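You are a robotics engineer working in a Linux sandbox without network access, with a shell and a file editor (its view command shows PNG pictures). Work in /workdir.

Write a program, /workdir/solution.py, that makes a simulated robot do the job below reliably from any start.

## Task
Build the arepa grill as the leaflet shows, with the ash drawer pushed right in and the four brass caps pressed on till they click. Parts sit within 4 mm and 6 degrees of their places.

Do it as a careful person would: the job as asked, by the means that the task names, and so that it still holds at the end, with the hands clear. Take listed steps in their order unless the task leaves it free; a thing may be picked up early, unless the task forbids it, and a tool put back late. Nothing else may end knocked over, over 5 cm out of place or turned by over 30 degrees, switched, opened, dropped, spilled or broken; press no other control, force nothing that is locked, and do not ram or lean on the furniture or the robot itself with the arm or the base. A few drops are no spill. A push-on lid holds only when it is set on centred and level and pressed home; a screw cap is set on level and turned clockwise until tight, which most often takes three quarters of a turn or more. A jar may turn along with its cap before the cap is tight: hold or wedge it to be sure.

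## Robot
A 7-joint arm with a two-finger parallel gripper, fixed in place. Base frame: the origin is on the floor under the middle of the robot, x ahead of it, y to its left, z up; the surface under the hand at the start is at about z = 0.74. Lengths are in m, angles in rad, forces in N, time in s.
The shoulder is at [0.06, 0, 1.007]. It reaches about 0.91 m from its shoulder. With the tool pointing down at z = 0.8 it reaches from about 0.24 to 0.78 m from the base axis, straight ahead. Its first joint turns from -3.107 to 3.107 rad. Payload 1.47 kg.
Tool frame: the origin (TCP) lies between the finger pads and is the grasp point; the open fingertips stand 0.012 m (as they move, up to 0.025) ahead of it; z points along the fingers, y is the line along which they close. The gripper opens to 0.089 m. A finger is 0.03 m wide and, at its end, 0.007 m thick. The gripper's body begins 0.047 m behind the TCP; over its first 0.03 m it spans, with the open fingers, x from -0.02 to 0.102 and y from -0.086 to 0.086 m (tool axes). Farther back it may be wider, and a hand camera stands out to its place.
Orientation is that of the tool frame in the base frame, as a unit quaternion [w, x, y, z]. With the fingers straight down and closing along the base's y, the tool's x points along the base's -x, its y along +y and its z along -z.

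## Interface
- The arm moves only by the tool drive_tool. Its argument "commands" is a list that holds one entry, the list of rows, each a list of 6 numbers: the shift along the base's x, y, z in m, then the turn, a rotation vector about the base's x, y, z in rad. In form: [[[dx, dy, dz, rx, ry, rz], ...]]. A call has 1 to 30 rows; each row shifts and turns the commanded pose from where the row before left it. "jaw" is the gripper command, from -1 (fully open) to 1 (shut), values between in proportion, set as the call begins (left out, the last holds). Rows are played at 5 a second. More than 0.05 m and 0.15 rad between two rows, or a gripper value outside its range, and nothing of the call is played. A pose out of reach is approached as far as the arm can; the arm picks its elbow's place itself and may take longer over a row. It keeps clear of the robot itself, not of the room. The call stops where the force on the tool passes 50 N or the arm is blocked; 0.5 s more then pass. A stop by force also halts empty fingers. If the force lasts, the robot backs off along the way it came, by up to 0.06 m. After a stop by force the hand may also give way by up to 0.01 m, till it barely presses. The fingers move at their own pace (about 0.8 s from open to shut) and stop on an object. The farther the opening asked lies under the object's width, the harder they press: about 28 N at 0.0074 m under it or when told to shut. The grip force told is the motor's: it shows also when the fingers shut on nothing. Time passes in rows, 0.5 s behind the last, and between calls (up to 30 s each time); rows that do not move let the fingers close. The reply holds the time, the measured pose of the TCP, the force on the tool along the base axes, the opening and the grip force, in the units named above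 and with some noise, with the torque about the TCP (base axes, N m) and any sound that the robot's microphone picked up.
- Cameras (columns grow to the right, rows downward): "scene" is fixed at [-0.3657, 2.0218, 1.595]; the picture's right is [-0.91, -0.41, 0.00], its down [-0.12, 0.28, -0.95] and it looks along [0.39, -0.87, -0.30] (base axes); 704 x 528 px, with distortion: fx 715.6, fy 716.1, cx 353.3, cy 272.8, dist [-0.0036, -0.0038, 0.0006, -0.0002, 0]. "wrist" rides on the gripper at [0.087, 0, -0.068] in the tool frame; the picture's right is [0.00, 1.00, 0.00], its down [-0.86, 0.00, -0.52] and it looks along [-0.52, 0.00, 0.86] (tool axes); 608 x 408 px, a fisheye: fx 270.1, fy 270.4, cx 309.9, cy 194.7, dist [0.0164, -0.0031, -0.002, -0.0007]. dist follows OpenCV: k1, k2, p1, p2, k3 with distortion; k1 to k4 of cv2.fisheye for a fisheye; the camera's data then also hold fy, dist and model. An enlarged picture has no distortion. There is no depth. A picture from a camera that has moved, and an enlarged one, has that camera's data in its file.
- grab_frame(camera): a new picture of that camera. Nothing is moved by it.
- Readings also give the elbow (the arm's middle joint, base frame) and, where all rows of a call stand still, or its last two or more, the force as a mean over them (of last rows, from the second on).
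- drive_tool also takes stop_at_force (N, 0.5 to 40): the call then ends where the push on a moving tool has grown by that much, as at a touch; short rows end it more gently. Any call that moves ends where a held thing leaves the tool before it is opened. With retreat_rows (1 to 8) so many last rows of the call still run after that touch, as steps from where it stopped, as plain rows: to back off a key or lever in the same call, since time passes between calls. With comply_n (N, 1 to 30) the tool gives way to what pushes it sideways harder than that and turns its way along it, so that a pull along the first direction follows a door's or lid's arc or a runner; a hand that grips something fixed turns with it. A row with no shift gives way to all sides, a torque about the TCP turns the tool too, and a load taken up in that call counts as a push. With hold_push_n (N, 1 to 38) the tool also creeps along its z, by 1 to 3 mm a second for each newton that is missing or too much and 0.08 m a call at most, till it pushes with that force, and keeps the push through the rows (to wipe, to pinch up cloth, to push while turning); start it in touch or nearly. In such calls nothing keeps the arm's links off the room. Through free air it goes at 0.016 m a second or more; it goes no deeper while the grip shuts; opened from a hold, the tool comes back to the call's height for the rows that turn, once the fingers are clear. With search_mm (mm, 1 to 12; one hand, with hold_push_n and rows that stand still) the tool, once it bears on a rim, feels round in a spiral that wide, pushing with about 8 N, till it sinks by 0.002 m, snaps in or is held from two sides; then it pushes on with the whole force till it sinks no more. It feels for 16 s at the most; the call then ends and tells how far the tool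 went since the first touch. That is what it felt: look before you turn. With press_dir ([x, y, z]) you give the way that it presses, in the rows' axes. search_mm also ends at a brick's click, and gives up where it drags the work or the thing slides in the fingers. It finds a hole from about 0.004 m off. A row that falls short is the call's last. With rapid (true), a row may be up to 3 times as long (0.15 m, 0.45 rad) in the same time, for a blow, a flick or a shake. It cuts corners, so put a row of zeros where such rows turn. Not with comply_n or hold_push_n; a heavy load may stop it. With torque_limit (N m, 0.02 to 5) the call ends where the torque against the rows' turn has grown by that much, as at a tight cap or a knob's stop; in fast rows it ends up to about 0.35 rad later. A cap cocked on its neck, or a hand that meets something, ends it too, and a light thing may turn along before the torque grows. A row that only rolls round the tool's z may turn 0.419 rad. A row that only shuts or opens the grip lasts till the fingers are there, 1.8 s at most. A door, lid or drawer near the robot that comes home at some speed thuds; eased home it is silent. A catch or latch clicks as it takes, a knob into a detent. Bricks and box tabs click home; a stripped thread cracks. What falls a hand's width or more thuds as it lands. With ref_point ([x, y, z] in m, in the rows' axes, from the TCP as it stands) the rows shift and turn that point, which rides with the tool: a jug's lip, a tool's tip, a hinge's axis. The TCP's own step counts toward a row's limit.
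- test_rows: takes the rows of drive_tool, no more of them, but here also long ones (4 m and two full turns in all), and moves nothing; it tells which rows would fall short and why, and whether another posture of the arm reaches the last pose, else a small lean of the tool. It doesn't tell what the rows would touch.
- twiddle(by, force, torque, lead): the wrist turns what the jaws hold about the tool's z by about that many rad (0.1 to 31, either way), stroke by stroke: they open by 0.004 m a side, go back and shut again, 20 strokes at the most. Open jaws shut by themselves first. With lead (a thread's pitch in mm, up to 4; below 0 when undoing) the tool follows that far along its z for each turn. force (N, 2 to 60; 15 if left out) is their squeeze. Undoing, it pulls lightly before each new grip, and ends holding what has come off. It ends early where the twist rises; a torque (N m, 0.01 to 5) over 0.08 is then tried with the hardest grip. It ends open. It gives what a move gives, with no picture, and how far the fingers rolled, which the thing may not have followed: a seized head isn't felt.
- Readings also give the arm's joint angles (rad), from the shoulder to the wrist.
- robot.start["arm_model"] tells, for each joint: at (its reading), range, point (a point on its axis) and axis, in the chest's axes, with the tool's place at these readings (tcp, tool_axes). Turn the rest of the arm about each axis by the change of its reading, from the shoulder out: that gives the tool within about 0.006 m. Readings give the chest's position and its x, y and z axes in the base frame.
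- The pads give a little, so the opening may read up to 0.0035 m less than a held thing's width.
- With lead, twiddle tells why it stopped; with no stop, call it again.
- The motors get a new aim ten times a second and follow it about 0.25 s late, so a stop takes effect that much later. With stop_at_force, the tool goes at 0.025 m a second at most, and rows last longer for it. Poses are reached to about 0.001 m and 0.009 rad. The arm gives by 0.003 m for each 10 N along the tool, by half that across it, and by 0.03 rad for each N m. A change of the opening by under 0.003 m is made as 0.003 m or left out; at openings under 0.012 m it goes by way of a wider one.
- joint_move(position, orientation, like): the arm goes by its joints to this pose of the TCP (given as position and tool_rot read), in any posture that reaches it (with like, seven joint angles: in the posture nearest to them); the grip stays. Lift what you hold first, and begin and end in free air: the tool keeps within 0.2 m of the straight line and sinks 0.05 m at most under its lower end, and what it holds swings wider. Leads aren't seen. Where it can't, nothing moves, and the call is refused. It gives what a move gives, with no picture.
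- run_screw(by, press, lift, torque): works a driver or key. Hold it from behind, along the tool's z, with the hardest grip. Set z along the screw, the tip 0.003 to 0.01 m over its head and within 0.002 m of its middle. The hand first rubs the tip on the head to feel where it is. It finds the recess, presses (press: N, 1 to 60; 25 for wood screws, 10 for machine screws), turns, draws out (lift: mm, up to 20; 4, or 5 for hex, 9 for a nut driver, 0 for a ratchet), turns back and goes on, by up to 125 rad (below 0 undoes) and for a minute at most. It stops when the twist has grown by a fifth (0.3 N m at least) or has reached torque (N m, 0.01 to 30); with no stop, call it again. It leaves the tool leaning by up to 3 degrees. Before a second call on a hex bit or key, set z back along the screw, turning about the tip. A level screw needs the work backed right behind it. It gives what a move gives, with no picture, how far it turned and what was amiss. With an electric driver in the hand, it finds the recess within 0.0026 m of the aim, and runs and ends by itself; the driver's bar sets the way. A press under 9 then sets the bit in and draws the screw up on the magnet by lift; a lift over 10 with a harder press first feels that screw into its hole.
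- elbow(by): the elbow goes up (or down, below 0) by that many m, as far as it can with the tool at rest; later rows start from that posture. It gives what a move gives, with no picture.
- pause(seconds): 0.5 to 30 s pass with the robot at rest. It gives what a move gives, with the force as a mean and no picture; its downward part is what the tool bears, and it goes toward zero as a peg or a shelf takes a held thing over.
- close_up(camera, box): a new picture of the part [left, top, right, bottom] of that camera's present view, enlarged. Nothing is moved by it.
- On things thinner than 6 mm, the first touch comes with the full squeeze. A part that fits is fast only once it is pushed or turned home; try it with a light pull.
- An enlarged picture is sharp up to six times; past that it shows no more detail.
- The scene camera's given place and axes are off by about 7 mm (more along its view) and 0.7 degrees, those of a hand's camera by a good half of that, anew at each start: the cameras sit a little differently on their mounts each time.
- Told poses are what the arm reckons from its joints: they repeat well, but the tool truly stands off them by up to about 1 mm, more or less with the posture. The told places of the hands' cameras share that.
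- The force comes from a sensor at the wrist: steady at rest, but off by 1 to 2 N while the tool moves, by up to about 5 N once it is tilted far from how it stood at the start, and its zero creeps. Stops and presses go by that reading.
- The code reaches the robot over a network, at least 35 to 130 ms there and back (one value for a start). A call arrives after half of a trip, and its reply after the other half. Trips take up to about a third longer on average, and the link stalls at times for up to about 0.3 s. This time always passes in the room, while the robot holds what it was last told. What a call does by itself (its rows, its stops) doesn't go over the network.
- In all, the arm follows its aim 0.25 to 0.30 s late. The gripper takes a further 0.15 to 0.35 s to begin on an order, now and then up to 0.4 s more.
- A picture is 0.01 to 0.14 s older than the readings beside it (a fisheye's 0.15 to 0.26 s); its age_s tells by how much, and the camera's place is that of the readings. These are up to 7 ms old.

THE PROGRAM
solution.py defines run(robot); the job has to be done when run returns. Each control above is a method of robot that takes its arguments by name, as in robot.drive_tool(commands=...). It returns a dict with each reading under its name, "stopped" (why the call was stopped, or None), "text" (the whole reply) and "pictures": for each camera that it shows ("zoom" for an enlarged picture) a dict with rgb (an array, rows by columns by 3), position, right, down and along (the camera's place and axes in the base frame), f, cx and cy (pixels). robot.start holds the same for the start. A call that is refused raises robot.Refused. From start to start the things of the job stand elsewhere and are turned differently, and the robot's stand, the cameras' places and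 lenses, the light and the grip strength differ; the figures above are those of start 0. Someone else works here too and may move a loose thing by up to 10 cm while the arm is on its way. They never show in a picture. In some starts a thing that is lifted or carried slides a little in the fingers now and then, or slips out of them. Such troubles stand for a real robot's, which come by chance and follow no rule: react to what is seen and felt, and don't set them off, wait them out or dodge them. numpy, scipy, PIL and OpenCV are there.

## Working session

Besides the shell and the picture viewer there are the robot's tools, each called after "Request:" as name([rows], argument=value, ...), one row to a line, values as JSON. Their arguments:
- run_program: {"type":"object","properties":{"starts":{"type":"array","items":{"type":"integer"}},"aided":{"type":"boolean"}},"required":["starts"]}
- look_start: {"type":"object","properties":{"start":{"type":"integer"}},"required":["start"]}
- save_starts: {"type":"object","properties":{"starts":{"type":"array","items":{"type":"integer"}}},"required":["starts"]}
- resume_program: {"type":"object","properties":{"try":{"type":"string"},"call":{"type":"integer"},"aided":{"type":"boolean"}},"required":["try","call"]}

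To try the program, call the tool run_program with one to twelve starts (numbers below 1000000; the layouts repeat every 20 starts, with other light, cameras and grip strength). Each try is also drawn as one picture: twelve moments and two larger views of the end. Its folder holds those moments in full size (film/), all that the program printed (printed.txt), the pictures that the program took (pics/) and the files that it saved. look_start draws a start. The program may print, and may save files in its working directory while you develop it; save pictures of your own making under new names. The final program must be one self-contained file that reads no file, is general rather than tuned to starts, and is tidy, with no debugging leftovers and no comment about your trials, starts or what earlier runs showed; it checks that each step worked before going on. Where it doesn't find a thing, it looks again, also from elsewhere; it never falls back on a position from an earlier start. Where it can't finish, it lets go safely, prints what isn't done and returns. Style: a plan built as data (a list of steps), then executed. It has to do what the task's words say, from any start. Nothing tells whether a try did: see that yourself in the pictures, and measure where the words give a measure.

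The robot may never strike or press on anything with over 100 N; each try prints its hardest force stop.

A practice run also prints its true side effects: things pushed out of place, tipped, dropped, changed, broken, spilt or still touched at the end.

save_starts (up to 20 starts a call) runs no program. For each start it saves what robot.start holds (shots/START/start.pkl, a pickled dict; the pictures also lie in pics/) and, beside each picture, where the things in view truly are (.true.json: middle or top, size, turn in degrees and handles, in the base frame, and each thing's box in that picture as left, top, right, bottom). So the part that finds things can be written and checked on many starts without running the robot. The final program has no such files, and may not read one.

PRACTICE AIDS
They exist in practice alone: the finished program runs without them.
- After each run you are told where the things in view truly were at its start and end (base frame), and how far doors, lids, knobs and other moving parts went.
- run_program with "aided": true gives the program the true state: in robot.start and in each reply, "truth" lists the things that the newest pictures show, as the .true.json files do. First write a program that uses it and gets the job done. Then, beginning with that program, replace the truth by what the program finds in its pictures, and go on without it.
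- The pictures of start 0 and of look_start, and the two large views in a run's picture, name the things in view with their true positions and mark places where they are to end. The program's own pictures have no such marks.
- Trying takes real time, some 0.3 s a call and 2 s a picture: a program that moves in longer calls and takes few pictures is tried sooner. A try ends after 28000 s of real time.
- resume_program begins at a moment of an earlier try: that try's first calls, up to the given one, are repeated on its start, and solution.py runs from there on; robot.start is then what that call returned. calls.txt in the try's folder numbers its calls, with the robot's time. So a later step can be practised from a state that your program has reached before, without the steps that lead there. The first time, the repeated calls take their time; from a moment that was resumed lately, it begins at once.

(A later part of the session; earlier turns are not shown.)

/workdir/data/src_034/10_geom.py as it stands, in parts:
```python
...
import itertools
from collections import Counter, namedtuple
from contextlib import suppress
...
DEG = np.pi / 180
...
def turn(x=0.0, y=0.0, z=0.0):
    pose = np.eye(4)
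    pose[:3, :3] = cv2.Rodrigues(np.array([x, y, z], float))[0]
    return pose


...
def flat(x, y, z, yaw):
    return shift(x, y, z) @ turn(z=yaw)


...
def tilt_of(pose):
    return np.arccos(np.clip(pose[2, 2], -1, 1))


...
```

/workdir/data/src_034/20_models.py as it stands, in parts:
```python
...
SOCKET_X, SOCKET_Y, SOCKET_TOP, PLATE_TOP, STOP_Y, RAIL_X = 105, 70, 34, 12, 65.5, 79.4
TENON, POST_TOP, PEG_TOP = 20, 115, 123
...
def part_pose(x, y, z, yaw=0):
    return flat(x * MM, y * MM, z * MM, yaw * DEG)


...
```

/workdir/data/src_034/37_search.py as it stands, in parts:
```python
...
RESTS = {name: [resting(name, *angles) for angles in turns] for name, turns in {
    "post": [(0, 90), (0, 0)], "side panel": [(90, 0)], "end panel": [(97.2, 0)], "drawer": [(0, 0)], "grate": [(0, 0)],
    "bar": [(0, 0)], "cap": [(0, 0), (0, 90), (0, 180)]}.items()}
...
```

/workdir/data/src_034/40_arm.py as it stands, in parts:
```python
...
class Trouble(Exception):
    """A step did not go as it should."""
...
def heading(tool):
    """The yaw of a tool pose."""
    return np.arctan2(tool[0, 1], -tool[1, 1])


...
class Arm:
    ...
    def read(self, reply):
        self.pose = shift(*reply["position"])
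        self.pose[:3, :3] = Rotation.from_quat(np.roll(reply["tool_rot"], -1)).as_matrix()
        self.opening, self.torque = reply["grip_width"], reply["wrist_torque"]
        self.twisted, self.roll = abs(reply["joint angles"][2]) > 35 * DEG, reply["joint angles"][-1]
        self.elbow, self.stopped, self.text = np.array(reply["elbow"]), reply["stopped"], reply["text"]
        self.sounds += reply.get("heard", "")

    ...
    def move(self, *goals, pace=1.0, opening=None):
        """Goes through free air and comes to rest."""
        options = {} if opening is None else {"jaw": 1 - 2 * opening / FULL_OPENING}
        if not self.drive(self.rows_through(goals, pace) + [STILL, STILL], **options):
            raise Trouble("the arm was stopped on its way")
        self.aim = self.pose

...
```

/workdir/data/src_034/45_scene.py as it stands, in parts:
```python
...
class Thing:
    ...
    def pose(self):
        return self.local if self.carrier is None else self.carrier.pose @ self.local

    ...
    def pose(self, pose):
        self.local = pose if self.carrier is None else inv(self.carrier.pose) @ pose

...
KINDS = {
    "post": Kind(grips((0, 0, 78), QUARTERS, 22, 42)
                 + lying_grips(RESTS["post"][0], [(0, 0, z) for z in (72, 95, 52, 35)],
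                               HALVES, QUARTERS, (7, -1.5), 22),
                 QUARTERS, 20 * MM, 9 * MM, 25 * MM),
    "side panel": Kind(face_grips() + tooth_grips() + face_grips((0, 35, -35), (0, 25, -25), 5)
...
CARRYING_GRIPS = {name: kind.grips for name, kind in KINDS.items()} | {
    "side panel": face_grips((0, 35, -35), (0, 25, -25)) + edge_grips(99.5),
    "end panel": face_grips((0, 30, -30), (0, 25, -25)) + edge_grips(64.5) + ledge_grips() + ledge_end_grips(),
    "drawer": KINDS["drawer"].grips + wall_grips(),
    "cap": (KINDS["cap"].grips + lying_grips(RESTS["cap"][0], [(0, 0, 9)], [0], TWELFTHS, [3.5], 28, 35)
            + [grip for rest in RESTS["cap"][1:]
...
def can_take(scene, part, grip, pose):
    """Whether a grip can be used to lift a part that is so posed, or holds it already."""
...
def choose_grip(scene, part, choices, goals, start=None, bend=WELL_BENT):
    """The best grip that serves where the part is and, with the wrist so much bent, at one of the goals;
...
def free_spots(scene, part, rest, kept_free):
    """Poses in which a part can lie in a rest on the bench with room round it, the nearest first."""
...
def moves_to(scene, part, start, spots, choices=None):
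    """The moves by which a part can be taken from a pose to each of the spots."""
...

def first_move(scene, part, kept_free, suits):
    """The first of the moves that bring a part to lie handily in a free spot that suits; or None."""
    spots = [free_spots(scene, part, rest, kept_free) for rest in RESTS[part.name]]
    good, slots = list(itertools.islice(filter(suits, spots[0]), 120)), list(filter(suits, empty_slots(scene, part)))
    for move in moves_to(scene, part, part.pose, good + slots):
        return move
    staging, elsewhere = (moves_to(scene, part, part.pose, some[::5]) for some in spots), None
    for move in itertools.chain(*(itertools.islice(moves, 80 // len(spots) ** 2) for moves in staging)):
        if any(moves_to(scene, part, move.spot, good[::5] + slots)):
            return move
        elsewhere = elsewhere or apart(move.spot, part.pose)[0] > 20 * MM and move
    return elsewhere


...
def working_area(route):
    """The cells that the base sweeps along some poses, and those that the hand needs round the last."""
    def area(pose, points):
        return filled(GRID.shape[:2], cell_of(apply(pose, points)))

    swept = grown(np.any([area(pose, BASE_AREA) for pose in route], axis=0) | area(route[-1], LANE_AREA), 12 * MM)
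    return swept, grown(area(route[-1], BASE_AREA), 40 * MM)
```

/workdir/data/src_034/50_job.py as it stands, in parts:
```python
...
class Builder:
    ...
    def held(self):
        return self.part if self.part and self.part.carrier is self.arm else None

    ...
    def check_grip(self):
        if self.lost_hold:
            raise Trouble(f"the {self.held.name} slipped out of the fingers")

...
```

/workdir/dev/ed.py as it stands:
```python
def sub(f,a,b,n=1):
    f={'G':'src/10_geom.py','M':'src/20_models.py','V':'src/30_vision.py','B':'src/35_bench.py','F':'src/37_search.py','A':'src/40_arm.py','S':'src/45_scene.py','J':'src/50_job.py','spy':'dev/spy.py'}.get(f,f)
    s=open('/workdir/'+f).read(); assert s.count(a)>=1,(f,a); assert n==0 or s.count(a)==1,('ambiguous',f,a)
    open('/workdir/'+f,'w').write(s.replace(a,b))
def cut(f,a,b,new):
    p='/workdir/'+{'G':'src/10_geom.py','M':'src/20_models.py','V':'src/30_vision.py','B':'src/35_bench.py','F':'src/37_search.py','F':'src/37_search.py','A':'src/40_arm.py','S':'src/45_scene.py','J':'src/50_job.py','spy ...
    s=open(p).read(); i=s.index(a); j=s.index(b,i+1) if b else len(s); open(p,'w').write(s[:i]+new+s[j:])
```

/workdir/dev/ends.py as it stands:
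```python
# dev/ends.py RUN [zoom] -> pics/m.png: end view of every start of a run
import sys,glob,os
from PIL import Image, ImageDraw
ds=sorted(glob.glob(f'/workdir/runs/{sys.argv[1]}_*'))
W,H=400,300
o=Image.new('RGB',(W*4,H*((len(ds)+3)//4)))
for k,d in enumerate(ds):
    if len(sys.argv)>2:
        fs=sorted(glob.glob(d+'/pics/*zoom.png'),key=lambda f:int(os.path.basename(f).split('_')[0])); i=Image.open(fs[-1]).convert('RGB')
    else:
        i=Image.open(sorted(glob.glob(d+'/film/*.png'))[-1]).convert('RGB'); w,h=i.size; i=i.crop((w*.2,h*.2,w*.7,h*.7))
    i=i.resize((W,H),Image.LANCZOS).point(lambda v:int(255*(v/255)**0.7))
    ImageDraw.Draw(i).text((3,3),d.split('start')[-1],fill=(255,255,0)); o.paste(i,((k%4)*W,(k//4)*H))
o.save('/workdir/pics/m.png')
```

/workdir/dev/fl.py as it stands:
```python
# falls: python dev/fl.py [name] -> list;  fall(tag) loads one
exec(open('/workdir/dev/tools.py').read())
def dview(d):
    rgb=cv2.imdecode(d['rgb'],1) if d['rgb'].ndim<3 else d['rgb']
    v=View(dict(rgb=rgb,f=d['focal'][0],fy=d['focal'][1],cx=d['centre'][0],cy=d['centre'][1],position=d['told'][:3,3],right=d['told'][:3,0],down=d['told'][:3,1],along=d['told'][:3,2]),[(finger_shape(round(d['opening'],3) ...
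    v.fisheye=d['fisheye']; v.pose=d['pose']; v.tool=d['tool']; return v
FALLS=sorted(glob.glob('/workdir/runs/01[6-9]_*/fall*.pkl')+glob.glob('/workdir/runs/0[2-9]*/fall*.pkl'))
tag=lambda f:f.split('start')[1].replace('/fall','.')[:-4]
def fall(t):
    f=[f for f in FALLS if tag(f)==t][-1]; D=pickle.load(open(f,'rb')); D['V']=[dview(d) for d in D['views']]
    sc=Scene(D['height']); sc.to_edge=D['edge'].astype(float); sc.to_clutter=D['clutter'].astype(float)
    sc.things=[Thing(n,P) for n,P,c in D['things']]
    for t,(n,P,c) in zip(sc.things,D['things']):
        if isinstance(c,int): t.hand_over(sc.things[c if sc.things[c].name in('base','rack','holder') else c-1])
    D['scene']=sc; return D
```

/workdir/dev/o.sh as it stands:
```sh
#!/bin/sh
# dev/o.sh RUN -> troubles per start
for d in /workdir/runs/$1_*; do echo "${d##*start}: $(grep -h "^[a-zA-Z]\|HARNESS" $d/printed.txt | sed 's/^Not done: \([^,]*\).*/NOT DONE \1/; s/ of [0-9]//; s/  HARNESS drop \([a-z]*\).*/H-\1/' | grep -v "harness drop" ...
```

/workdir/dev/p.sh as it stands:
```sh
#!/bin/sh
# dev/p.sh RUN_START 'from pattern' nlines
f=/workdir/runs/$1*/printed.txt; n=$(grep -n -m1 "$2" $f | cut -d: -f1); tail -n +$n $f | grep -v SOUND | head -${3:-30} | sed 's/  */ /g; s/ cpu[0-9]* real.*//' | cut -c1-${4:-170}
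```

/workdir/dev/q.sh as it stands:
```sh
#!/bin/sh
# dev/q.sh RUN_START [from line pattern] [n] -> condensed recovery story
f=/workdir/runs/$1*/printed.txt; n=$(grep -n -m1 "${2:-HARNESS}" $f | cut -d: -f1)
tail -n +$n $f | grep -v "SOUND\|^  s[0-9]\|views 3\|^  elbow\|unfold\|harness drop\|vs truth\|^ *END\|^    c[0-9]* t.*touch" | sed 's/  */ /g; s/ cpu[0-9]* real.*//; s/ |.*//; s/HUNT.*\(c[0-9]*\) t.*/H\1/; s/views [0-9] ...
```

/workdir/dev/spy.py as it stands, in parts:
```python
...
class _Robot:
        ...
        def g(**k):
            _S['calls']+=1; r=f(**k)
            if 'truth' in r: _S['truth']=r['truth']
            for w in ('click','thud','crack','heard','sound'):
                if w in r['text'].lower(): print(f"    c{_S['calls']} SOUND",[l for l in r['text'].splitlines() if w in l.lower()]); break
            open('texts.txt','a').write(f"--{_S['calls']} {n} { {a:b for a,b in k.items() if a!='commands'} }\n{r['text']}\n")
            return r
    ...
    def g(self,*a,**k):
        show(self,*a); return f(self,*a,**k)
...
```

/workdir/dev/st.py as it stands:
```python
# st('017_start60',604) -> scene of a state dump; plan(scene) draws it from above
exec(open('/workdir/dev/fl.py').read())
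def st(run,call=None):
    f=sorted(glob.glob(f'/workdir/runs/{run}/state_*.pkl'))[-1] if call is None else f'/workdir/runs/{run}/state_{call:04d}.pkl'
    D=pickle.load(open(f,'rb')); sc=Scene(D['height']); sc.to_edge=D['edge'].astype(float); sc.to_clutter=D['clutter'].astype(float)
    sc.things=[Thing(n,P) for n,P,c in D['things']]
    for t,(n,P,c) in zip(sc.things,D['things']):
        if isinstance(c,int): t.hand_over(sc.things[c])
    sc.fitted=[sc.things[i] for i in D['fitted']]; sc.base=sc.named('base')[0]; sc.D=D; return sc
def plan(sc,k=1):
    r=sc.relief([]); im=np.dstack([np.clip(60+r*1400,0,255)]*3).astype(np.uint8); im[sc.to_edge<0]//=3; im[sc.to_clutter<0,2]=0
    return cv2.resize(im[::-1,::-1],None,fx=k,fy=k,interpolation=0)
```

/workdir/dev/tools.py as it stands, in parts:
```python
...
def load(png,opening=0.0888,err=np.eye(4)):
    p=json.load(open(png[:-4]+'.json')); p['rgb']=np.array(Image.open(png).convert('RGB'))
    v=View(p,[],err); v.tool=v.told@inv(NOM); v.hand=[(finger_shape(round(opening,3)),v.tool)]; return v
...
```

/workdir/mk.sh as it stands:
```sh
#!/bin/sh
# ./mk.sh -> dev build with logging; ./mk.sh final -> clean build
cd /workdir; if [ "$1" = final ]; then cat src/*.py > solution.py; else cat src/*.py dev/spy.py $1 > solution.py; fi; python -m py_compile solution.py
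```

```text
                                                                                                                                                                                                                                                                                                                                                                                                                                                                                                                                                                                                                                                                                                                                                                                                                                                                                                                                                                                                                                                                                                                                                                                                                                                                                                                                                                                                                                                                                                                                                                                                                                                                                                                                                                                                                                                                                                                                                                                                                                                                                                                                                                                                                                                                                                                                                                                                                                                                                   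                                                                           END c743 t1676 cpu335 real1818 rss492

start 257: the program ran to its end; ended at 956 s after 484 calls; force stops 0; side effects: none; picture: runs/034_start257/film.png
truly, at the start (base frame, m): grill base middle [0.591, 0.014, 0.757], turned -19.0 degrees; grooved corner post middle [0.435, 0.34, 0.813], turned -90.0 degrees; grooved corner post middle [0.435, 0.286, 0.813], turned -90.0 degrees; grooved corner post middle [0.435, 0.232, 0.813], turned -90.0 degrees; grooved corner post middle [0.435, 0.178, 0.813], turned -90.0 degrees; notched side panel middle [0.689, 0.265, 0.797], turned -90.0 degrees; ledged end panel middle [0.584, 0.265, 0.797], turned -90.0 degrees; notched side panel middle [0.639, 0.265, 0.797], turned -90.0 degrees; ledged end panel middle [0.531, 0.265, 0.797], turned -90.0 degrees; ash drawer middle [0.69, -0.388, 0.749], turned -80.0 degrees; charcoal grate middle [0.635, -0.193, 0.762], turned 1.0 degrees; grill bar middle [0.399, -0.418, 0.765], turned 0.0 degrees; grill bar middle [0.427, -0.418, 0.765], turned 0.0 degrees; grill bar middle [0.453, -0.418, 0.765], turned 0.0 degrees; grill bar middle [0.481, -0.418, 0.765], turned 0.0 degrees; grill bar middle [0.509, -0.418, 0.765], turned 0.0 degrees
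truly, at the end (base frame, m): grill base middle [0.551, -0.027, 0.757], turned -59.0 degrees; grooved corner post middle [0.545, -0.153, 0.815], turned -149.0 degrees; grooved corner post middle [0.437, 0.027, 0.815], turned -59.0 degrees; grooved corner post middle [0.666, -0.081, 0.816], turned -59.0 degrees; grooved corner post middle [0.557, 0.099, 0.815], turned -59.0 degrees; notched side panel middle [0.492, -0.063, 0.821], turned 121.0 degrees; ledged end panel middle [0.606, -0.117, 0.821], turned -149.0 degrees; notched side panel middle [0.612, 0.009, 0.821], turned 121.0 degrees; ledged end panel middle [0.498, 0.064, 0.821], turned -149.0 degrees; ash drawer middle [0.537, -0.035, 0.761], turned -59.0 degrees; charcoal grate middle [0.553, -0.027, 0.828], turned 121.0 degrees; grill bar middle [0.514, 0.037, 0.863], turned 121.0 degrees; grill bar middle [0.529, 0.011, 0.863], turned 121.0 degrees; grill bar middle [0.544, -0.014, 0.863], turned 121.0 degrees; grill bar middle [0.561, -0.04, 0.863], turned 121.0 degrees; grill bar middle [0.575, -0.066, 0.863], turned 121.0 degrees
                                                                                                                                                                                                                                                                                                                                                                                                                                                                                                                                                                                                                                                                                                                                                                                                                                                                                                                                                                                                                                                                                                                                                                                                                                                                                                                                   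                                                                                                                                                                                                                                                                                                                                                                                                                                                                                                                                                                                                                                                                                                                                                                                                                                                                                                                                                                                                                                                                                                                                                                                                                              END c484 t956 cpu67 real992 rss467

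start 258: the program ran to its end; ended at 1101 s after 575 calls; force stops 0; side effects: none; picture: runs/034_start258/film.png
truly, at the start (base frame, m): grill base middle [0.704, -0.039, 0.757], turned 106.0 degrees; grooved corner post middle [0.535, 0.34, 0.813], turned -90.0 degrees; grooved corner post middle [0.535, 0.286, 0.813], turned -90.0 degrees; grooved corner post middle [0.535, 0.232, 0.813], turned -90.0 degrees; grooved corner post middle [0.535, 0.178, 0.813], turned -90.0 degrees; notched side panel middle [0.789, 0.265, 0.797], turned -90.0 degrees; ledged end panel middle [0.684, 0.265, 0.797], turned -90.0 degrees; notched side panel middle [0.739, 0.265, 0.797], turned -90.0 degrees; ledged end panel middle [0.631, 0.265, 0.797], turned -90.0 degrees; ash drawer middle [0.808, -0.428, 0.749], turned -97.0 degrees; charcoal grate middle [0.699, -0.258, 0.762], turned -1.0 degrees; grill bar middle [0.499, -0.418, 0.765], turned 0.0 degrees; grill bar middle [0.527, -0.418, 0.765], turned 0.0 degrees; grill bar middle [0.553, -0.418, 0.765], turned 0.0 degrees; grill bar middle [0.581, -0.418, 0.765], turned 0.0 degrees; grill bar middle [0.609, -0.418, 0.765], turned 0.0 degrees
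truly, at the end (base frame, m): grill base middle [0.603, -0.03, 0.757], turned -115.0 degrees; grooved corner post middle [0.496, -0.096, 0.815], turned -114.0 degrees; grooved corner post middle [0.583, 0.095, 0.816], turned -115.0 degrees; grooved corner post middle [0.624, -0.155, 0.816], turned -115.0 degrees; grooved corner post middle [0.711, 0.036, 0.816], turned -114.0 degrees; notched side panel middle [0.539, -0.001, 0.821], turned -115.0 degrees; ledged end panel middle [0.561, -0.126, 0.821], turned 156.0 degrees; notched side panel middle [0.668, -0.059, 0.821], turned -114.0 degrees; ledged end panel middle [0.647, 0.065, 0.821], turned 155.0 degrees; ash drawer middle [0.589, -0.023, 0.761], turned -115.0 degrees; charcoal grate middle [0.604, -0.03, 0.828], turned 65.0 degrees; grill bar middle [0.635, 0.038, 0.863], turned 65.0 degrees; grill bar middle [0.623, 0.011, 0.863], turned 65.0 degrees; grill bar middle [0.61, -0.016, 0.863], turned 65.0 degrees; grill bar middle [0.598, -0.044, 0.863], turned 65.0 degrees; grill bar middle [0.585, -0.071, 0.863], turned 65.0 degrees
                                                                                                                                                                                                                                                                                                                                                                                                                                                                                                                                                                                                                                                                                                                                                                                                                                                                                                                                                                                                                                                                                                                                                                                                                                                                                                                                     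                                                                                                                                                                                                                                                                                                                                                                                                                                                                                                                                                                                                                                                                                                                                                                                                                                                                                                                                                                                                                                                                                                                                                                                                                          END c575 t1101 cpu86 real1193 rss422

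start 259: the program ran to its end; ended at 1206 s after 554 calls; force stops 0; side effects: none; picture: runs/034_start259/film.png
truly, at the start (base frame, m): grill base middle [0.492, 0.022, 0.757], turned -71.0 degrees; grooved corner post middle [0.435, 0.39, 0.813], turned -90.0 degrees; grooved corner post middle [0.435, 0.336, 0.813], turned -90.0 degrees; grooved corner post middle [0.435, 0.282, 0.813], turned -90.0 degrees; grooved corner post middle [0.435, 0.228, 0.813], turned -90.0 degrees; notched side panel middle [0.689, 0.315, 0.797], turned -90.0 degrees; ledged end panel middle [0.584, 0.315, 0.797], turned -90.0 degrees; notched side panel middle [0.639, 0.315, 0.797], turned -90.0 degrees; ledged end panel middle [0.531, 0.315, 0.797], turned -90.0 degrees; ash drawer middle [0.773, -0.402, 0.749], turned 79.0 degrees; charcoal grate middle [0.605, -0.201, 0.762], turned 0.0 degrees; grill bar middle [0.399, -0.368, 0.765], turned 0.0 degrees; grill bar middle [0.427, -0.368, 0.765], turned 0.0 degrees; grill bar middle [0.453, -0.368, 0.765], turned 0.0 degrees; grill bar middle [0.481, -0.368, 0.765], turned 0.0 degrees; grill bar middle [0.509, -0.368, 0.765], turned 0.0 degrees
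truly, at the end (base frame, m): grill base middle [0.509, 0.02, 0.757], turned -54.0 degrees; grooved corner post middle [0.514, -0.107, 0.816], turned 126.0 degrees; grooved corner post middle [0.391, 0.064, 0.815], turned -55.0 degrees; grooved corner post middle [0.628, -0.024, 0.816], turned -54.0 degrees; grooved corner post middle [0.505, 0.146, 0.816], turned -54.0 degrees; notched side panel middle [0.452, -0.022, 0.821], turned 126.0 degrees; ledged end panel middle [0.571, -0.066, 0.821], turned -144.0 degrees; notched side panel middle [0.567, 0.061, 0.821], turned 126.0 degrees; ledged end panel middle [0.448, 0.105, 0.821], turned -144.0 degrees; ash drawer middle [0.496, 0.01, 0.761], turned -54.0 degrees; charcoal grate middle [0.509, 0.019, 0.828], turned 126.0 degrees; grill bar middle [0.466, 0.081, 0.863], turned 126.0 degrees; grill bar middle [0.484, 0.056, 0.863], turned -54.0 degrees; grill bar middle [0.501, 0.032, 0.863], turned 126.0 degrees; grill bar middle [0.519, 0.008, 0.863], turned 126.0 degrees; grill bar middle [0.536, -0.016, 0.863], turned 126.0 degrees
                                                                                                                                                                                                                                                                                                                                                                                                                                                                                                                                                                                                                                                                                                                                                                                                                                                                                                                                                                                                                                                                                                                                                                                                                                                                                                                                          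                                                                                                                                                                                                                                                                                                                                                                                                                                                                                                                                                                                                                                                                                                                                                                                                                                                                                                                                                                                                                                                                                                                                                                                                                    END c554 t1206 cpu221 real1409 rss494

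start 268: the program ran to its end; ended at 1549 s after 744 calls; force stops 0; side effects: none; picture: runs/034_start268/film.png
truly, at the start (base frame, m): grill base middle [0.49, -0.055, 0.757], turned -175.0 degrees; grooved corner post middle [0.385, 0.24, 0.813], turned -90.0 degrees; grooved corner post middle [0.385, 0.186, 0.813], turned -90.0 degrees; grooved corner post middle [0.385, 0.132, 0.813], turned -90.0 degrees; grooved corner post middle [0.385, 0.078, 0.813], turned -90.0 degrees; notched side panel middle [0.639, 0.165, 0.797], turned -90.0 degrees; ledged end panel middle [0.534, 0.165, 0.797], turned -90.0 degrees; notched side panel middle [0.589, 0.165, 0.797], turned -90.0 degrees; ledged end panel middle [0.481, 0.165, 0.797], turned -90.0 degrees; ash drawer middle [0.693, -0.515, 0.749], turned -57.0 degrees; charcoal grate middle [0.575, -0.264, 0.762], turned 18.0 degrees; grill bar middle [0.349, -0.518, 0.765], turned 0.0 degrees; grill bar middle [0.377, -0.518, 0.765], turned 0.0 degrees; grill bar middle [0.403, -0.518, 0.765], turned 0.0 degrees; grill bar middle [0.431, -0.518, 0.765], turned 0.0 degrees; grill bar middle [0.459, -0.518, 0.765], turned 0.0 degrees
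truly, at the end (base frame, m): grill base middle [0.548, -0.132, 0.757], turned -81.0 degrees; grooved corner post middle [0.496, -0.247, 0.816], turned -81.0 degrees; grooved corner post middle [0.463, -0.039, 0.815], turned -81.0 degrees; grooved corner post middle [0.635, -0.224, 0.816], turned -81.0 degrees; grooved corner post middle [0.601, -0.017, 0.816], turned -81.0 degrees; notched side panel middle [0.479, -0.143, 0.821], turned 99.0 degrees; ledged end panel middle [0.566, -0.236, 0.821], turned -171.0 degrees; notched side panel middle [0.618, -0.121, 0.821], turned 99.0 degrees; ledged end panel middle [0.533, -0.028, 0.821], turned -171.0 degrees; ash drawer middle [0.533, -0.135, 0.761], turned -81.0 degrees; charcoal grate middle [0.551, -0.133, 0.828], turned 99.0 degrees; grill bar middle [0.538, -0.058, 0.863], turned 99.0 degrees; grill bar middle [0.543, -0.088, 0.863], turned 99.0 degrees; grill bar middle [0.547, -0.117, 0.863], turned 100.0 degrees; grill bar middle [0.552, -0.147, 0.863], turned 99.0 degrees; grill bar middle [0.557, -0.177, 0.863], turned 99.0 degrees
                                                                                                                                                                                                                                                                                                                                                                                                                                                                                                                                                                                                                                                                                                                                                                                                                                                                                                                                                                                                                                                                                                                                                                                                                                                                                                                                    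                                                                                                                                                                                                                                                                                                                                                                                                                                                                                                                                                                                                                                                                                                                                                                                                                                                                                                                                                                                                                                                                                                                                                                                                                          END c744 t1549 cpu250 real1680 rss470

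start 269: the program ran to its end; ended at 974 s after 480 calls; force stops 0; side effects: none; picture: runs/034_start269/film.png
truly, at the start (base frame, m): grill base middle [0.641, 0.012, 0.757], turned 14.0 degrees; grooved corner post middle [0.485, 0.39, 0.813], turned -90.0 degrees; grooved corner post middle [0.485, 0.336, 0.813], turned -90.0 degrees; grooved corner post middle [0.485, 0.282, 0.813], turned -90.0 degrees; grooved corner post middle [0.485, 0.228, 0.813], turned -90.0 degrees; notched side panel middle [0.739, 0.315, 0.797], turned -90.0 degrees; ledged end panel middle [0.634, 0.315, 0.797], turned -90.0 degrees; notched side panel middle [0.689, 0.315, 0.797], turned -90.0 degrees; ledged end panel middle [0.581, 0.315, 0.797], turned -90.0 degrees; ash drawer middle [0.803, -0.429, 0.749], turned 119.0 degrees; charcoal grate middle [0.672, -0.207, 0.762], turned 1.0 degrees; grill bar middle [0.449, -0.368, 0.765], turned 0.0 degrees; grill bar middle [0.477, -0.368, 0.765], turned 0.0 degrees; grill bar middle [0.503, -0.368, 0.765], turned 0.0 degrees; grill bar middle [0.531, -0.368, 0.765], turned 0.0 degrees; grill bar middle [0.559, -0.368, 0.765], turned 0.0 degrees
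truly, at the end (base frame, m): grill base middle [0.585, 0.016, 0.757], turned -114.0 degrees; grooved corner post middle [0.478, -0.051, 0.815], turned -114.0 degrees; grooved corner post middle [0.565, 0.14, 0.815], turned -114.0 degrees; grooved corner post middle [0.606, -0.109, 0.816], turned -114.0 degrees; grooved corner post middle [0.693, 0.082, 0.816], turned -114.0 degrees; notched side panel middle [0.522, 0.045, 0.821], turned -114.0 degrees; ledged end panel middle [0.543, -0.08, 0.821], turned 156.0 degrees; notched side panel middle [0.65, -0.013, 0.821], turned -114.0 degrees; ledged end panel middle [0.63, 0.111, 0.821], turned 155.0 degrees; ash drawer middle [0.571, 0.023, 0.761], turned -114.0 degrees; charcoal grate middle [0.587, 0.016, 0.828], turned 66.0 degrees; grill bar middle [0.617, 0.084, 0.863], turned 66.0 degrees; grill bar middle [0.605, 0.057, 0.863], turned 66.0 degrees; grill bar middle [0.593, 0.029, 0.863], turned 66.0 degrees; grill bar middle [0.581, 0.002, 0.863], turned 66.0 degrees; grill bar middle [0.568, -0.025, 0.863], turned 66.0 degrees
                                                                                                                                                                                                                                                                                                                                                                                                                                                                                                                                                                                                                                                                                                                                                                                                                                                                                                                                                                                                                                                                                                                                                                                                                                                                                                                                            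                                                                                                                                                                                                                                                                                                                                                                                                                                                                                                                                                                                                                                                                                                                                                                                                                                                                                                                                                                                                                                                                                                                                                                                                                    END c480 t974 cpu76 real1077 rss460

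start 273: the program ran to its end; ended at 1160 s after 591 calls; force stops 0; side effects: none; picture: runs/034_start273/film.png
truly, at the start (base frame, m): grill base middle [0.66, -0.035, 0.757], turned 167.0 degrees; grooved corner post middle [0.535, 0.34, 0.813], turned -90.0 degrees; grooved corner post middle [0.535, 0.286, 0.813], turned -90.0 degrees; grooved corner post middle [0.535, 0.232, 0.813], turned -90.0 degrees; grooved corner post middle [0.535, 0.178, 0.813], turned -90.0 degrees; notched side panel middle [0.789, 0.265, 0.797], turned -90.0 degrees; ledged end panel middle [0.684, 0.265, 0.797], turned -90.0 degrees; notched side panel middle [0.739, 0.265, 0.797], turned -90.0 degrees; ledged end panel middle [0.631, 0.265, 0.797], turned -90.0 degrees; ash drawer middle [0.777, -0.49, 0.749], turned 123.0 degrees; charcoal grate middle [0.727, -0.242, 0.762], turned -1.0 degrees; grill bar middle [0.499, -0.418, 0.765], turned 0.0 degrees; grill bar middle [0.527, -0.418, 0.765], turned 0.0 degrees; grill bar middle [0.553, -0.418, 0.765], turned 0.0 degrees; grill bar middle [0.581, -0.418, 0.765], turned 0.0 degrees; grill bar middle [0.609, -0.418, 0.765], turned 0.0 degrees
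truly, at the end (base frame, m): grill base middle [0.602, -0.032, 0.757], turned -114.0 degrees; grooved corner post middle [0.496, -0.099, 0.815], turned -114.0 degrees; grooved corner post middle [0.582, 0.093, 0.815], turned -114.0 degrees; grooved corner post middle [0.623, -0.157, 0.816], turned -114.0 degrees; grooved corner post middle [0.71, 0.035, 0.816], turned -114.0 degrees; notched side panel middle [0.538, -0.003, 0.821], turned -114.0 degrees; ledged end panel middle [0.56, -0.128, 0.821], turned 156.0 degrees; notched side panel middle [0.666, -0.06, 0.821], turned -114.0 degrees; ledged end panel middle [0.646, 0.063, 0.821], turned 155.0 degrees; ash drawer middle [0.588, -0.025, 0.761], turned -114.0 degrees; charcoal grate middle [0.604, -0.032, 0.828], turned 66.0 degrees; grill bar middle [0.635, 0.036, 0.863], turned 65.0 degrees; grill bar middle [0.622, 0.009, 0.863], turned 65.0 degrees; grill bar middle [0.608, -0.018, 0.863], turned 65.0 degrees; grill bar middle [0.598, -0.046, 0.863], turned 66.0 degrees; grill bar middle [0.586, -0.073, 0.863], turned 66.0 degrees
                                                                                                                                                                                                                                                                                                                                                                                                                                                                                                                                                                                                                                                                                                                                                                                                                                                                                                                                                                                                                                                                                                                                                                                                                                                                                                                                     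                                                                                                                                                                                                                                                                                                                                                                                                                                                                                                                                                                                                                                                                                                                                                                                                                                                                                                                                                                                                                                                                                                                                                                                                                          END c591 t1160 cpu89 real1225 rss427

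start 289: the program ran to its end; ended at 1244 s after 595 calls; force stops 0; side effects: none; picture: runs/034_start289/film.png
truly, at the start (base frame, m): grill base middle [0.641, 0.012, 0.757], turned 14.0 degrees; grooved corner post middle [0.485, 0.39, 0.813], turned -90.0 degrees; grooved corner post middle [0.485, 0.336, 0.813], turned -90.0 degrees; grooved corner post middle [0.485, 0.282, 0.813], turned -90.0 degrees; grooved corner post middle [0.485, 0.228, 0.813], turned -90.0 degrees; notched side panel middle [0.739, 0.315, 0.797], turned -90.0 degrees; ledged end panel middle [0.634, 0.315, 0.797], turned -90.0 degrees; notched side panel middle [0.689, 0.315, 0.797], turned -90.0 degrees; ledged end panel middle [0.581, 0.315, 0.797], turned -90.0 degrees; ash drawer middle [0.803, -0.429, 0.749], turned 119.0 degrees; charcoal grate middle [0.672, -0.207, 0.762], turned 1.0 degrees; grill bar middle [0.449, -0.368, 0.765], turned 0.0 degrees; grill bar middle [0.477, -0.368, 0.765], turned 0.0 degrees; grill bar middle [0.503, -0.368, 0.765], turned 0.0 degrees; grill bar middle [0.531, -0.368, 0.765], turned 0.0 degrees; grill bar middle [0.559, -0.368, 0.765], turned 0.0 degrees
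truly, at the end (base frame, m): grill base middle [0.578, 0.012, 0.757], turned -112.0 degrees; grooved corner post middle [0.474, -0.059, 0.815], turned -112.0 degrees; grooved corner post middle [0.552, 0.136, 0.815], turned -112.0 degrees; grooved corner post middle [0.604, -0.111, 0.816], turned -112.0 degrees; grooved corner post middle [0.682, 0.083, 0.816], turned -112.0 degrees; notched side panel middle [0.512, 0.039, 0.821], turned -112.0 degrees; ledged end panel middle [0.539, -0.085, 0.821], turned 158.0 degrees; notched side panel middle [0.643, -0.014, 0.821], turned -112.0 degrees; ledged end panel middle [0.618, 0.109, 0.821], turned 158.0 degrees; ash drawer middle [0.563, 0.019, 0.761], turned -112.0 degrees; charcoal grate middle [0.579, 0.013, 0.828], turned 68.0 degrees; grill bar middle [0.607, 0.081, 0.863], turned 68.0 degrees; grill bar middle [0.596, 0.053, 0.863], turned 68.0 degrees; grill bar middle [0.584, 0.026, 0.863], turned 68.0 degrees; grill bar middle [0.573, -0.001, 0.863], turned 68.0 degrees; grill bar middle [0.562, -0.029, 0.863], turned 68.0 degrees
                                                                                                                                                                                                                                                                                                                                                                                                                                                                                                                                                                                                                                                                                                                                                                                                                                                                                                                                                                                                                                                                                                                                                                                                                                                                                                                                       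                                                                                                                                                                                                                                                                                                                                                                                                                                                                                                                                                                                                                                                                                                                                                                                                                                                                                                                                                                                                                                                                                                                                                                                                                       END c595 t1244 cpu137 real1354 rss464
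```

```bash
cd /workdir && dev/o.sh 034; python dev/ends.py 034 zoom
```

```text
252:  unfolds 3
253:  unfolds 6
254: base: the base did not follow; unfolds 4
255: drawer 1: the arm was stopped on its way; unfolds 7
256: post 2: the arm was stopped on its way;2x cap 2: the arm was stopped on its way;cap 4: the arm was stopped on its way;cap 4: the cap was not where it had been; unfolds 7
257:  unfolds 3
258:  unfolds 5
259: post 2: the arm was stopped on its way;post 2: the post was not where it had been;bar 2: the arm was stopped on its way; unfolds 4
268: base: the arm was stopped on its way;base: the fingers did not close on the part;base: the arm was stopped on its way;side panel 2: the side panel has slid in the fingers;end panel 1: the end panel has slid in the fingers;bar 6: the arm was stopped on its way;cap 4: the arm was stopped on its way; unfolds 7
269:  unfolds 5
273:  unfolds 7
289: cap 1: the arm was stopped on its way;cap 3: the arm was stopped on its way; unfolds 5
```

View /workdir/pics/m.png

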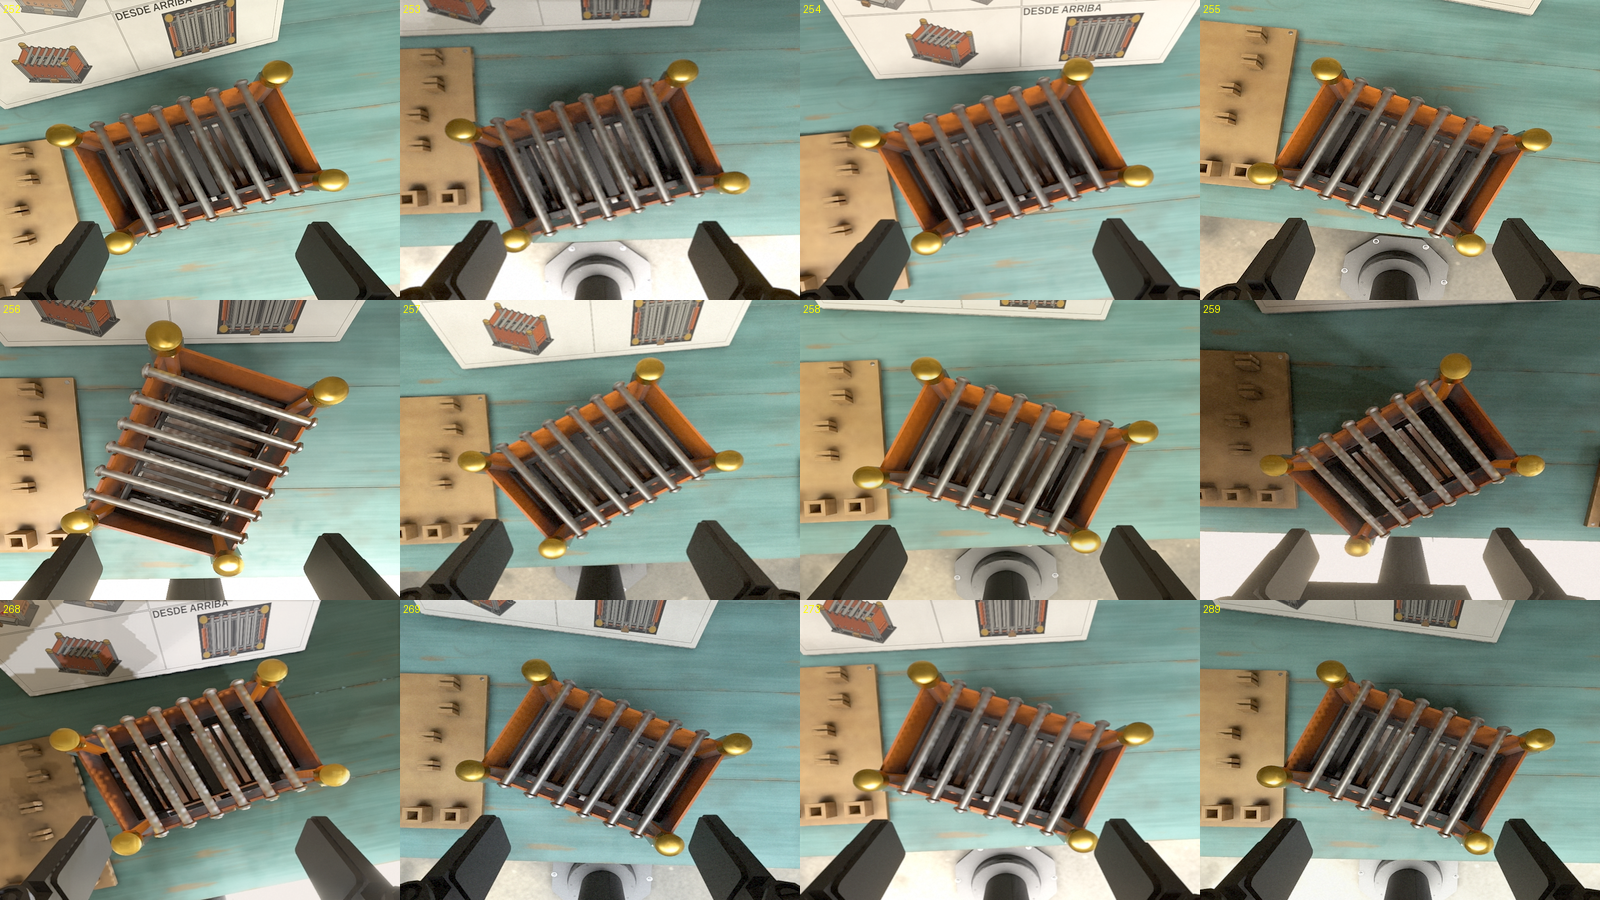

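```bash
cd /workdir; grep -h -B2 "^[a-z].*arm was stopped" runs/03[34]_*/printed.txt | grep "stopped in\|touch" | sed 's/.*stopped in row [0-9]*: //' | cut -c1-60 | sort | uniq -c; ls runs/034_start252 | grep -v "^s[0-9]\|^state"; ls dev; dev/q.sh 034_start256 'cap 2 of 4: the arm' 70 2500
```

```text
     18 the held thing left the tool; the commanded pose is now the 
calls.txt
film
film.png
pics
printed.txt
solution.py
texts.txt
b1.py
b2.py
c.py
cp.py
cp2.py
cp3.py
dp.py
dr.py
e1.py
e2.py
e3.py
e4.py
e5.py
e6.py
e7.py
ed.py
ends.py
err6.npy
f1.py
f2.py
f3.py
f4.py
f5.py
fl.py
g1.py
g2.py
g3.py
g4.py
g5.py
h1.py
h2.py
h3.py
h4.py
h6.py
h7.py
h8.py
hs.sh
j.py
k1.py
k2.py
k3.py
k4.py
k5.py
k6.py
k7.py
lastfall.py
lint.py
m1.py
m2.py
m3.py
m4.py
mini.py
n1.py
n2.py
n3.py
n4.py
n5.py
n6.py
o.sh
oh.py
p.sh
panels.txt
q.sh
resume.py
s.py
slips.py
spy.py
st.py
t1.py
t2.py
t3.py
t4.py
t5.py
tools.py
tx.py
v.py
cap 2 of 4: the arm was stopped on its way; Hc541;  0.56 [540 -166 9] t0;== cap 2 of 4 c554 t1145; shift cap tilt 0 to [530 -210 740] tilt 0 drop 0 lean 20>20 cpu128; take cap [540 -165 740] cost 3 lean 20 w 28; c564 t1176 at [542 -184 849] F[0 0 0] w0 stopped in row 6: the held thing left the tool; the commanded pose is now the measured one ;cap 2 of 4: the arm was stopped on its way; Hc565;  0.46 [557 -177 12] t84;== cap 2 of 4 c578 t1211; take cap [330 -250 740] cost 0 lean 0 w 28; let go at [106 70 129] F[-1 0 8] w28.1; push short -0 F[-1 1 13] ; c599 t1262 at [651 15 910] F[-3 0 24] w0 None {'heard': 'snap'} ; push short -0 F[-3 0 24] snap;== cap 3 of 4 c600 t1265; take cap [382 -287 740] cost 0 lean 0 w 28; let go at [-103 -70 130] F[0 1 0] w27.8; c618 t1298 at [400 -33 910] F[-4 1 17] w0 None {'heard': 'snap'} ; push short -1 F[-4 1 17] snap;== cap 4 of 4 c619 t1301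; shove cap c619; Hc623;  0.51 [545 -199 11] t90; shift cap tilt 90 to [536 -216 754] tilt 90 drop 0 lean 0>0 cpu192; take cap [553 -201 754] cost 3 lean 0 w 28; let go at [94 -182 13] F[-0 1 0] w27.4; shift cap tilt 90 to [516 -236 754] tilt 90 drop 0 lean 0>0 cpu228; take cap [536 -216 754] cost 3 lean 0 w 28; let go at [83 -208 14] F[-0 1 0] w27.8; shift cap tilt 90 to [536 -256 754] tilt 90 drop 0 lean 0>0 cpu266; take cap [515 -236 754] cost 3 lean 0 w 28; let go at [110 -219 14] F[-0 1 0] w27.4; shift cap tilt 90 to [556 -236 754] tilt 90 drop 0 lean 0>0 cpu274; take cap [536 -256 754] cost 3 lean 0 w 28; c689 t1532 at [552 -231 814] F[0 1 -0] w0 stopped in row 5: the held thing left the tool; the commanded pose is now the measured one ;cap 4 of 4: the arm was stopped on its way; Hc690;  0.54 [567 -258 8] t180;== cap 4 of 4 c703 t1565; shift cap tilt 180 to [565 -277 754] tilt 90 drop 12 lean 35>55 cpu311; take cap [566 -257 758] cost 3 lean 35 w 28;cap 4 of 4: the cap was not where it had been; Hc706;  0.51 [566 -257 9] t0;== cap 4 of 4 c719 t1627; take cap [565 -257 740] cost 0 lean 0 w 28; let go at [106 -69 130] F[-0 1 -0] w28.1; push short -0 F[-2 1 13] ; c739 t1668 at [597 -114 910] F[-5 1 26] w0 None {'heard': 'snap'} ; push short -1 F[-5 1 26] snap;== withdrawing c740 t1671;
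```

```bash
cd /workdir && python - <<'E'
exec(open('/workdir/dev/ed.py').read())
sub('A','''            raise Trouble("the arm was stopped on its way")''','''            raise Trouble("the part slipped out" if "left the tool" in self.stopped else "the arm was stopped")''')
sub('J','''raise Trouble(f"the {self.held.name} slipped out of the fingers")''','''raise Trouble("the part slipped out")''')
E
ls runs/034_start256/state* | tail -8; grep -n "^RESTS" -A14 src/*.py | cut -c1-170; dev/p.sh 034_start256 'shove cap c619' 40 150 | grep -v "^ *c[0-9]"
```

```text
runs/034_start256/state_0600.pkl
runs/034_start256/state_0619.pkl
runs/034_start256/state_0623.pkl
runs/034_start256/state_0690.pkl
runs/034_start256/state_0703.pkl
runs/034_start256/state_0706.pkl
runs/034_start256/state_0719.pkl
runs/034_start256/state_0740.pkl
src/37_search.py:11:RESTS = {name: [resting(name, *angles) for angles in turns] for name, turns in {
src/37_search.py-12-    "post": [(0, 90), (0, 0)], "side panel": [(90, 0)], "end panel": [(97.2, 0)], "drawer": [(0, 0)], "grate": [(0, 0)],
src/37_search.py-13-    "bar": [(0, 0)], "cap": [(0, 0), (0, 90), (0, 180)]}.items()}
src/37_search.py-14-
src/37_search.py-15-
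src/37_search.py-16-def level_axes(shape, pose):
src/37_search.py-17-    """A frame within a posed shape: at its middle, with the base frame's axes."""
src/37_search.py-18-    return inv(pose) @ shift(*apply(pose, shape.middle))
src/37_search.py-19-
src/37_search.py-20-
src/37_search.py-21-def overhang(view, pose, end):
src/37_search.py-22-    """How far a panel that stands on the bench is off along its length, by where the orange of its top ends.
src/37_search.py-23-    The camera looks along it, toward the end that should lie at that x."""
src/37_search.py-24-    runs = np.sign(end) * np.arange(-35, 41) * MM
src/37_search.py-25-    top = view.project(apply(pose, [(end + run, 0, PANEL_TOP * MM) for run in runs]))
 shove cap c619 caution 1.00
 HUNT cap c623 t1318 from [541 -205 755]
 views 3: 0.62 [546 -200 14] t90 | 0.57 [551 -201 14] t90 | 0.53 [551 -201 9] t0
 views 6: 0.51 [545 -199 11] t90 | 0.47 [550 -201 11] t89 | 0.41 [556 -198 9] t0
 shift cap tilt 90 to [536 -216 754] tilt 90 drop 0 lean 0>0 cpu192
 take cap [553.1 -201.7 754.2] cost 3.0 lean 0 w 28 stretch 0.449 roll -8
 s134 c639 cap sup 0.85/221 d[0.7 -1.1 -0.1][-0.0 0.0 -0.3]
 let go at [94.7 -182.1 13.7] F[-0.2 1.1 0.0] w27.4
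 s135 c652 cap sup 0.85/82 d[-0.1 -0.1 0.0][0.0 -0.0 -0.4]
 shift cap tilt 90 to [516 -236 754] tilt 90 drop 0 lean 0>0 cpu228
 take cap [536.2 -216.4 754.1] cost 3.0 lean 0 w 28 stretch 0.442 roll 21
 s136 c655 cap sup 0.88/221 d[0.4 -0.2 0.3][-0.0 -0.0 -0.0]
 let go at [83.5 -208.4 14.6] F[-0.4 1.6 0.4] w27.8
 s137 c666 cap sup 0.85/82 d[-0.5 0.0 0.0][-0.0 -0.0 0.0]
 shift cap tilt 90 to [536 -256 754] tilt 90 drop 0 lean 0>0 cpu266
 take cap [515.8 -236.3 754.1] cost 3.0 lean 0 w 28 stretch 0.432 roll 18
 s138 c669 cap sup 0.88/221 d[0.3 -0.4 0.5][0.0 -0.0 -0.0]
 let go at [110.0 -219.8 14.3] F[-0.8 1.6 0.4] w27.4
 s139 c682 cap sup 0.85/82 d[-0.2 -0.1 0.0][-0.0 -0.0 -0.2]
 shift cap tilt 90 to [556 -236 754] tilt 90 drop 0 lean 0>0 cpu274
 take cap [536.1 -256.4 754.1] cost 3.0 lean 0 w 28 stretch 0.459 roll 17
 s140 c685 cap sup 0.89/221 d[0.2 -0.2 0.0][0.0 -0.0 -0.1]
cap 4 of 4: the arm was stopped on its way
 HUNT cap c690 t1533 from [550 -230 794]
 views 3: 0.81 [566 -258 9] t0 | 0.58 [568 -257 9] t180 | 0.37 [568 -256 14] t90
 views 6: 0.54 [567 -258 8] t180 | 0.50 [564 -257 8] t0 | 0.32 [576 -249 14] t90
== cap 4 of 4 c703 t1565
 shift cap tilt 180 to [565 -277 754] tilt 90 drop 12 lean 35>55 cpu311
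 take cap [566.7 -257.7 758.0] cost 3.6 lean 35 w 28 stretch 0.583 roll 52
 s141 c706 cap sup 0.37>0.43/239 UNSEEN d[-0.5 -11.7 -0.5][-0.0 0.0 0.1]
cap 4 of 4: the cap was not where it had been
 HUNT cap c706 t1594 from [567 -258 749]
 views 3: 0.87 [567 -257 9] t0 | 0.62* [568 -258 8] t180 | 0.43 [566 -260 14] t90
 views 6: 0.51 [566 -257 9] t0 | 0.49 [567 -258 8] t180 | 0.31 [570 -255 14] t90
== cap 4 of 4 c719 t1627
 take cap [565.7 -257.3 740.2] cost 0.0 lean 0 w 28 stretch 0.491 roll 3
```

```bash
cd /workdir && ./mk.sh && cat > /tmp/t.py <<'E'
exec(open('/workdir/dev/st.py').read())
import time
sc=st('034_start256',690); D=sc.D; part=sc.things[D['part']]; part.carrier=None
sc.caution=2/3
d=pickle.load(open('/workdir/runs/034_start256/s140.pkl','rb')); part.pose=d['after']; print(part.pose.round(3))
kept=working_area([sc.base.pose])[1]
goals=[sc.base.pose@part_pose(SOCKET_X,-SOCKET_Y,SOCKET_TOP-TENON+POST_TOP)@turn(z=a*DEG) for a in KINDS['cap'].turns]
ok=[g for g in CARRYING_GRIPS['cap'] if can_take(sc,part,g,part.pose)]
print(len(ok),[(round(180-tilt_of(part.pose@g.entry)/DEG),round(180-tilt_of(g.entry)/DEG),round(heading(part.pose@g.entry)/DEG)) for g in ok])
spots=[free_spots(sc,part,r,kept) for r in RESTS['cap']]; print([len(s) for s in spots])
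t=time.time(); suits=lambda s:choose_grip(sc,part,KINDS['cap'].grips,goals,s)
good=list(itertools.islice(filter(suits,spots[0]),120)); print(len(good),time.time()-t)
print(next(moves_to(sc,part,part.pose,good),None) is not None,time.time()-t)
cv2.imwrite('/workdir/pics/m.png',plan(sc,1))
for a in range(0,360,30):
    P=flat(*part.pose[:2,3],sc.height,a*DEG)@RESTS['cap'][1]
    ok=[g for g in CARRYING_GRIPS['cap'] if can_take(sc,part,g,P)]
    print(a,len(ok),max([round(tilt_of(g.entry)/DEG) for g in ok],default=0),next(moves_to(sc,part,P,good[::5]),None) is not None)
E
python /tmp/t.py
```

```text
[[-0.    -0.713 -0.701  0.536]
 [ 0.    -0.701  0.713 -0.257]
 [-1.     0.     0.     0.754]
 [ 0.     0.     0.     1.   ]]
6 [(0, 90, 135), (0, 90, 135), (0, 90, -45), (0, 90, -45), (20, 110, -45), (20, 110, -45)]
[400, 400, 400]
120 4.153964042663574
False 4.410002708435059
0 8 110 False
30 22 135 True
60 14 110 False
90 16 110 False
120 8 90 False
150 4 90 False
180 8 90 False
210 22 125 True
240 14 135 False
270 16 135 True
300 8 110 False
330 4 110 False
```

View /workdir/pics/m.png

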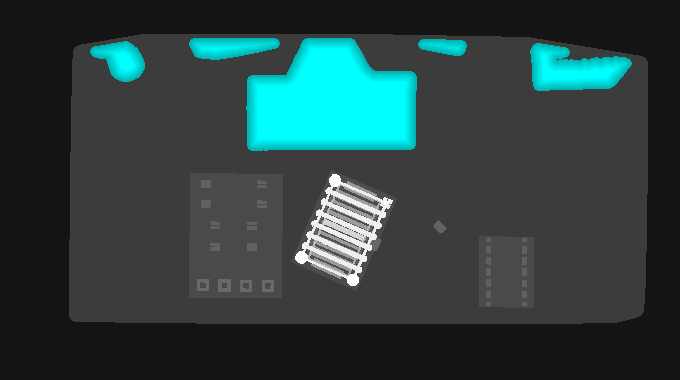

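```bash
cd /workdir && python - <<'E'
exec(open('/workdir/dev/ed.py').read())
sub('S','''def first_move(scene''','''def varied(spots):
    """The spots in such an order that their yaws take turns."""
    turns = defaultdict(itertools.count)
    return sorted(spots, key=lambda spot: next(turns[tuple(spot[0, :3].round(2))]))


def first_move(scene''')
sub('S',"(moves_to(scene, part, part.pose, some[::5]) for some in spots)","(moves_to(scene, part, part.pose, varied(some[::5])) for some in spots)")
sub('G',"import Counter, namedtuple","import Counter, defaultdict, namedtuple")
E
./mk.sh; cat > /tmp/t.py <<'E'
exec(open('/workdir/dev/st.py').read())
import time
sc=st('034_start256',690); D=sc.D; part=sc.things[D['part']]; part.carrier=None
kept=working_area([sc.base.pose])[1]
goals=[sc.base.pose@part_pose(SOCKET_X,-SOCKET_Y,SOCKET_TOP-TENON+POST_TOP)@turn(z=a*DEG) for a in KINDS['cap'].turns]
suits=lambda s:choose_grip(sc,part,KINDS['cap'].grips,goals,s)
if len(sys.argv)>1: varied=lambda s:s
for xy,r in itertools.product(((.536,-.257),(.36,-.22)),(1,2)):
  for a in range(15,360,60 if r==1 else 360):
    part.pose=flat(*xy,sc.height,a*DEG)@RESTS['cap'][r]; t=time.time(); n=[]
    while len(n)<4 and not suits(part.pose):
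        m=first_move(sc,part,kept,suits)
        if not m: n.append('none'); break
        part.pose=m.spot; n.append(round(tilt_of(m.spot)/DEG))
    print(n,round(time.time()-t),end='; ',flush=True)
print()
E
export OMP_NUM_THREADS=1; timeout 570 python /tmp/t.py > /tmp/a.txt 2>&1 & timeout 570 python /tmp/t.py old > /tmp/b.txt 2>&1; wait; cat /tmp/a.txt /tmp/b.txt
```

```text
[0] 5; [90, 0] 13; [90, 0] 13; [90, 0] 12; [90, 0] 79; [90, 0] 10; [90, 0] 26; [0] 5; [90, 0] 61; [90, 0] 13; [90, 0] 13; [0] 5; [0] 4; [90, 0] 23; 
[0] 5; [90, 0] 14; [90, 90, 90, 90] 29; [90, 90, 0] 45; [90, 0] 80; [90, 0] 10; [90, 0] 23; [0] 5; [90, 0] 63; [90, 90, 90, 90] 154; [90, 0] 13; [0] 5; [0] 5; [90, 0] 25; 
```

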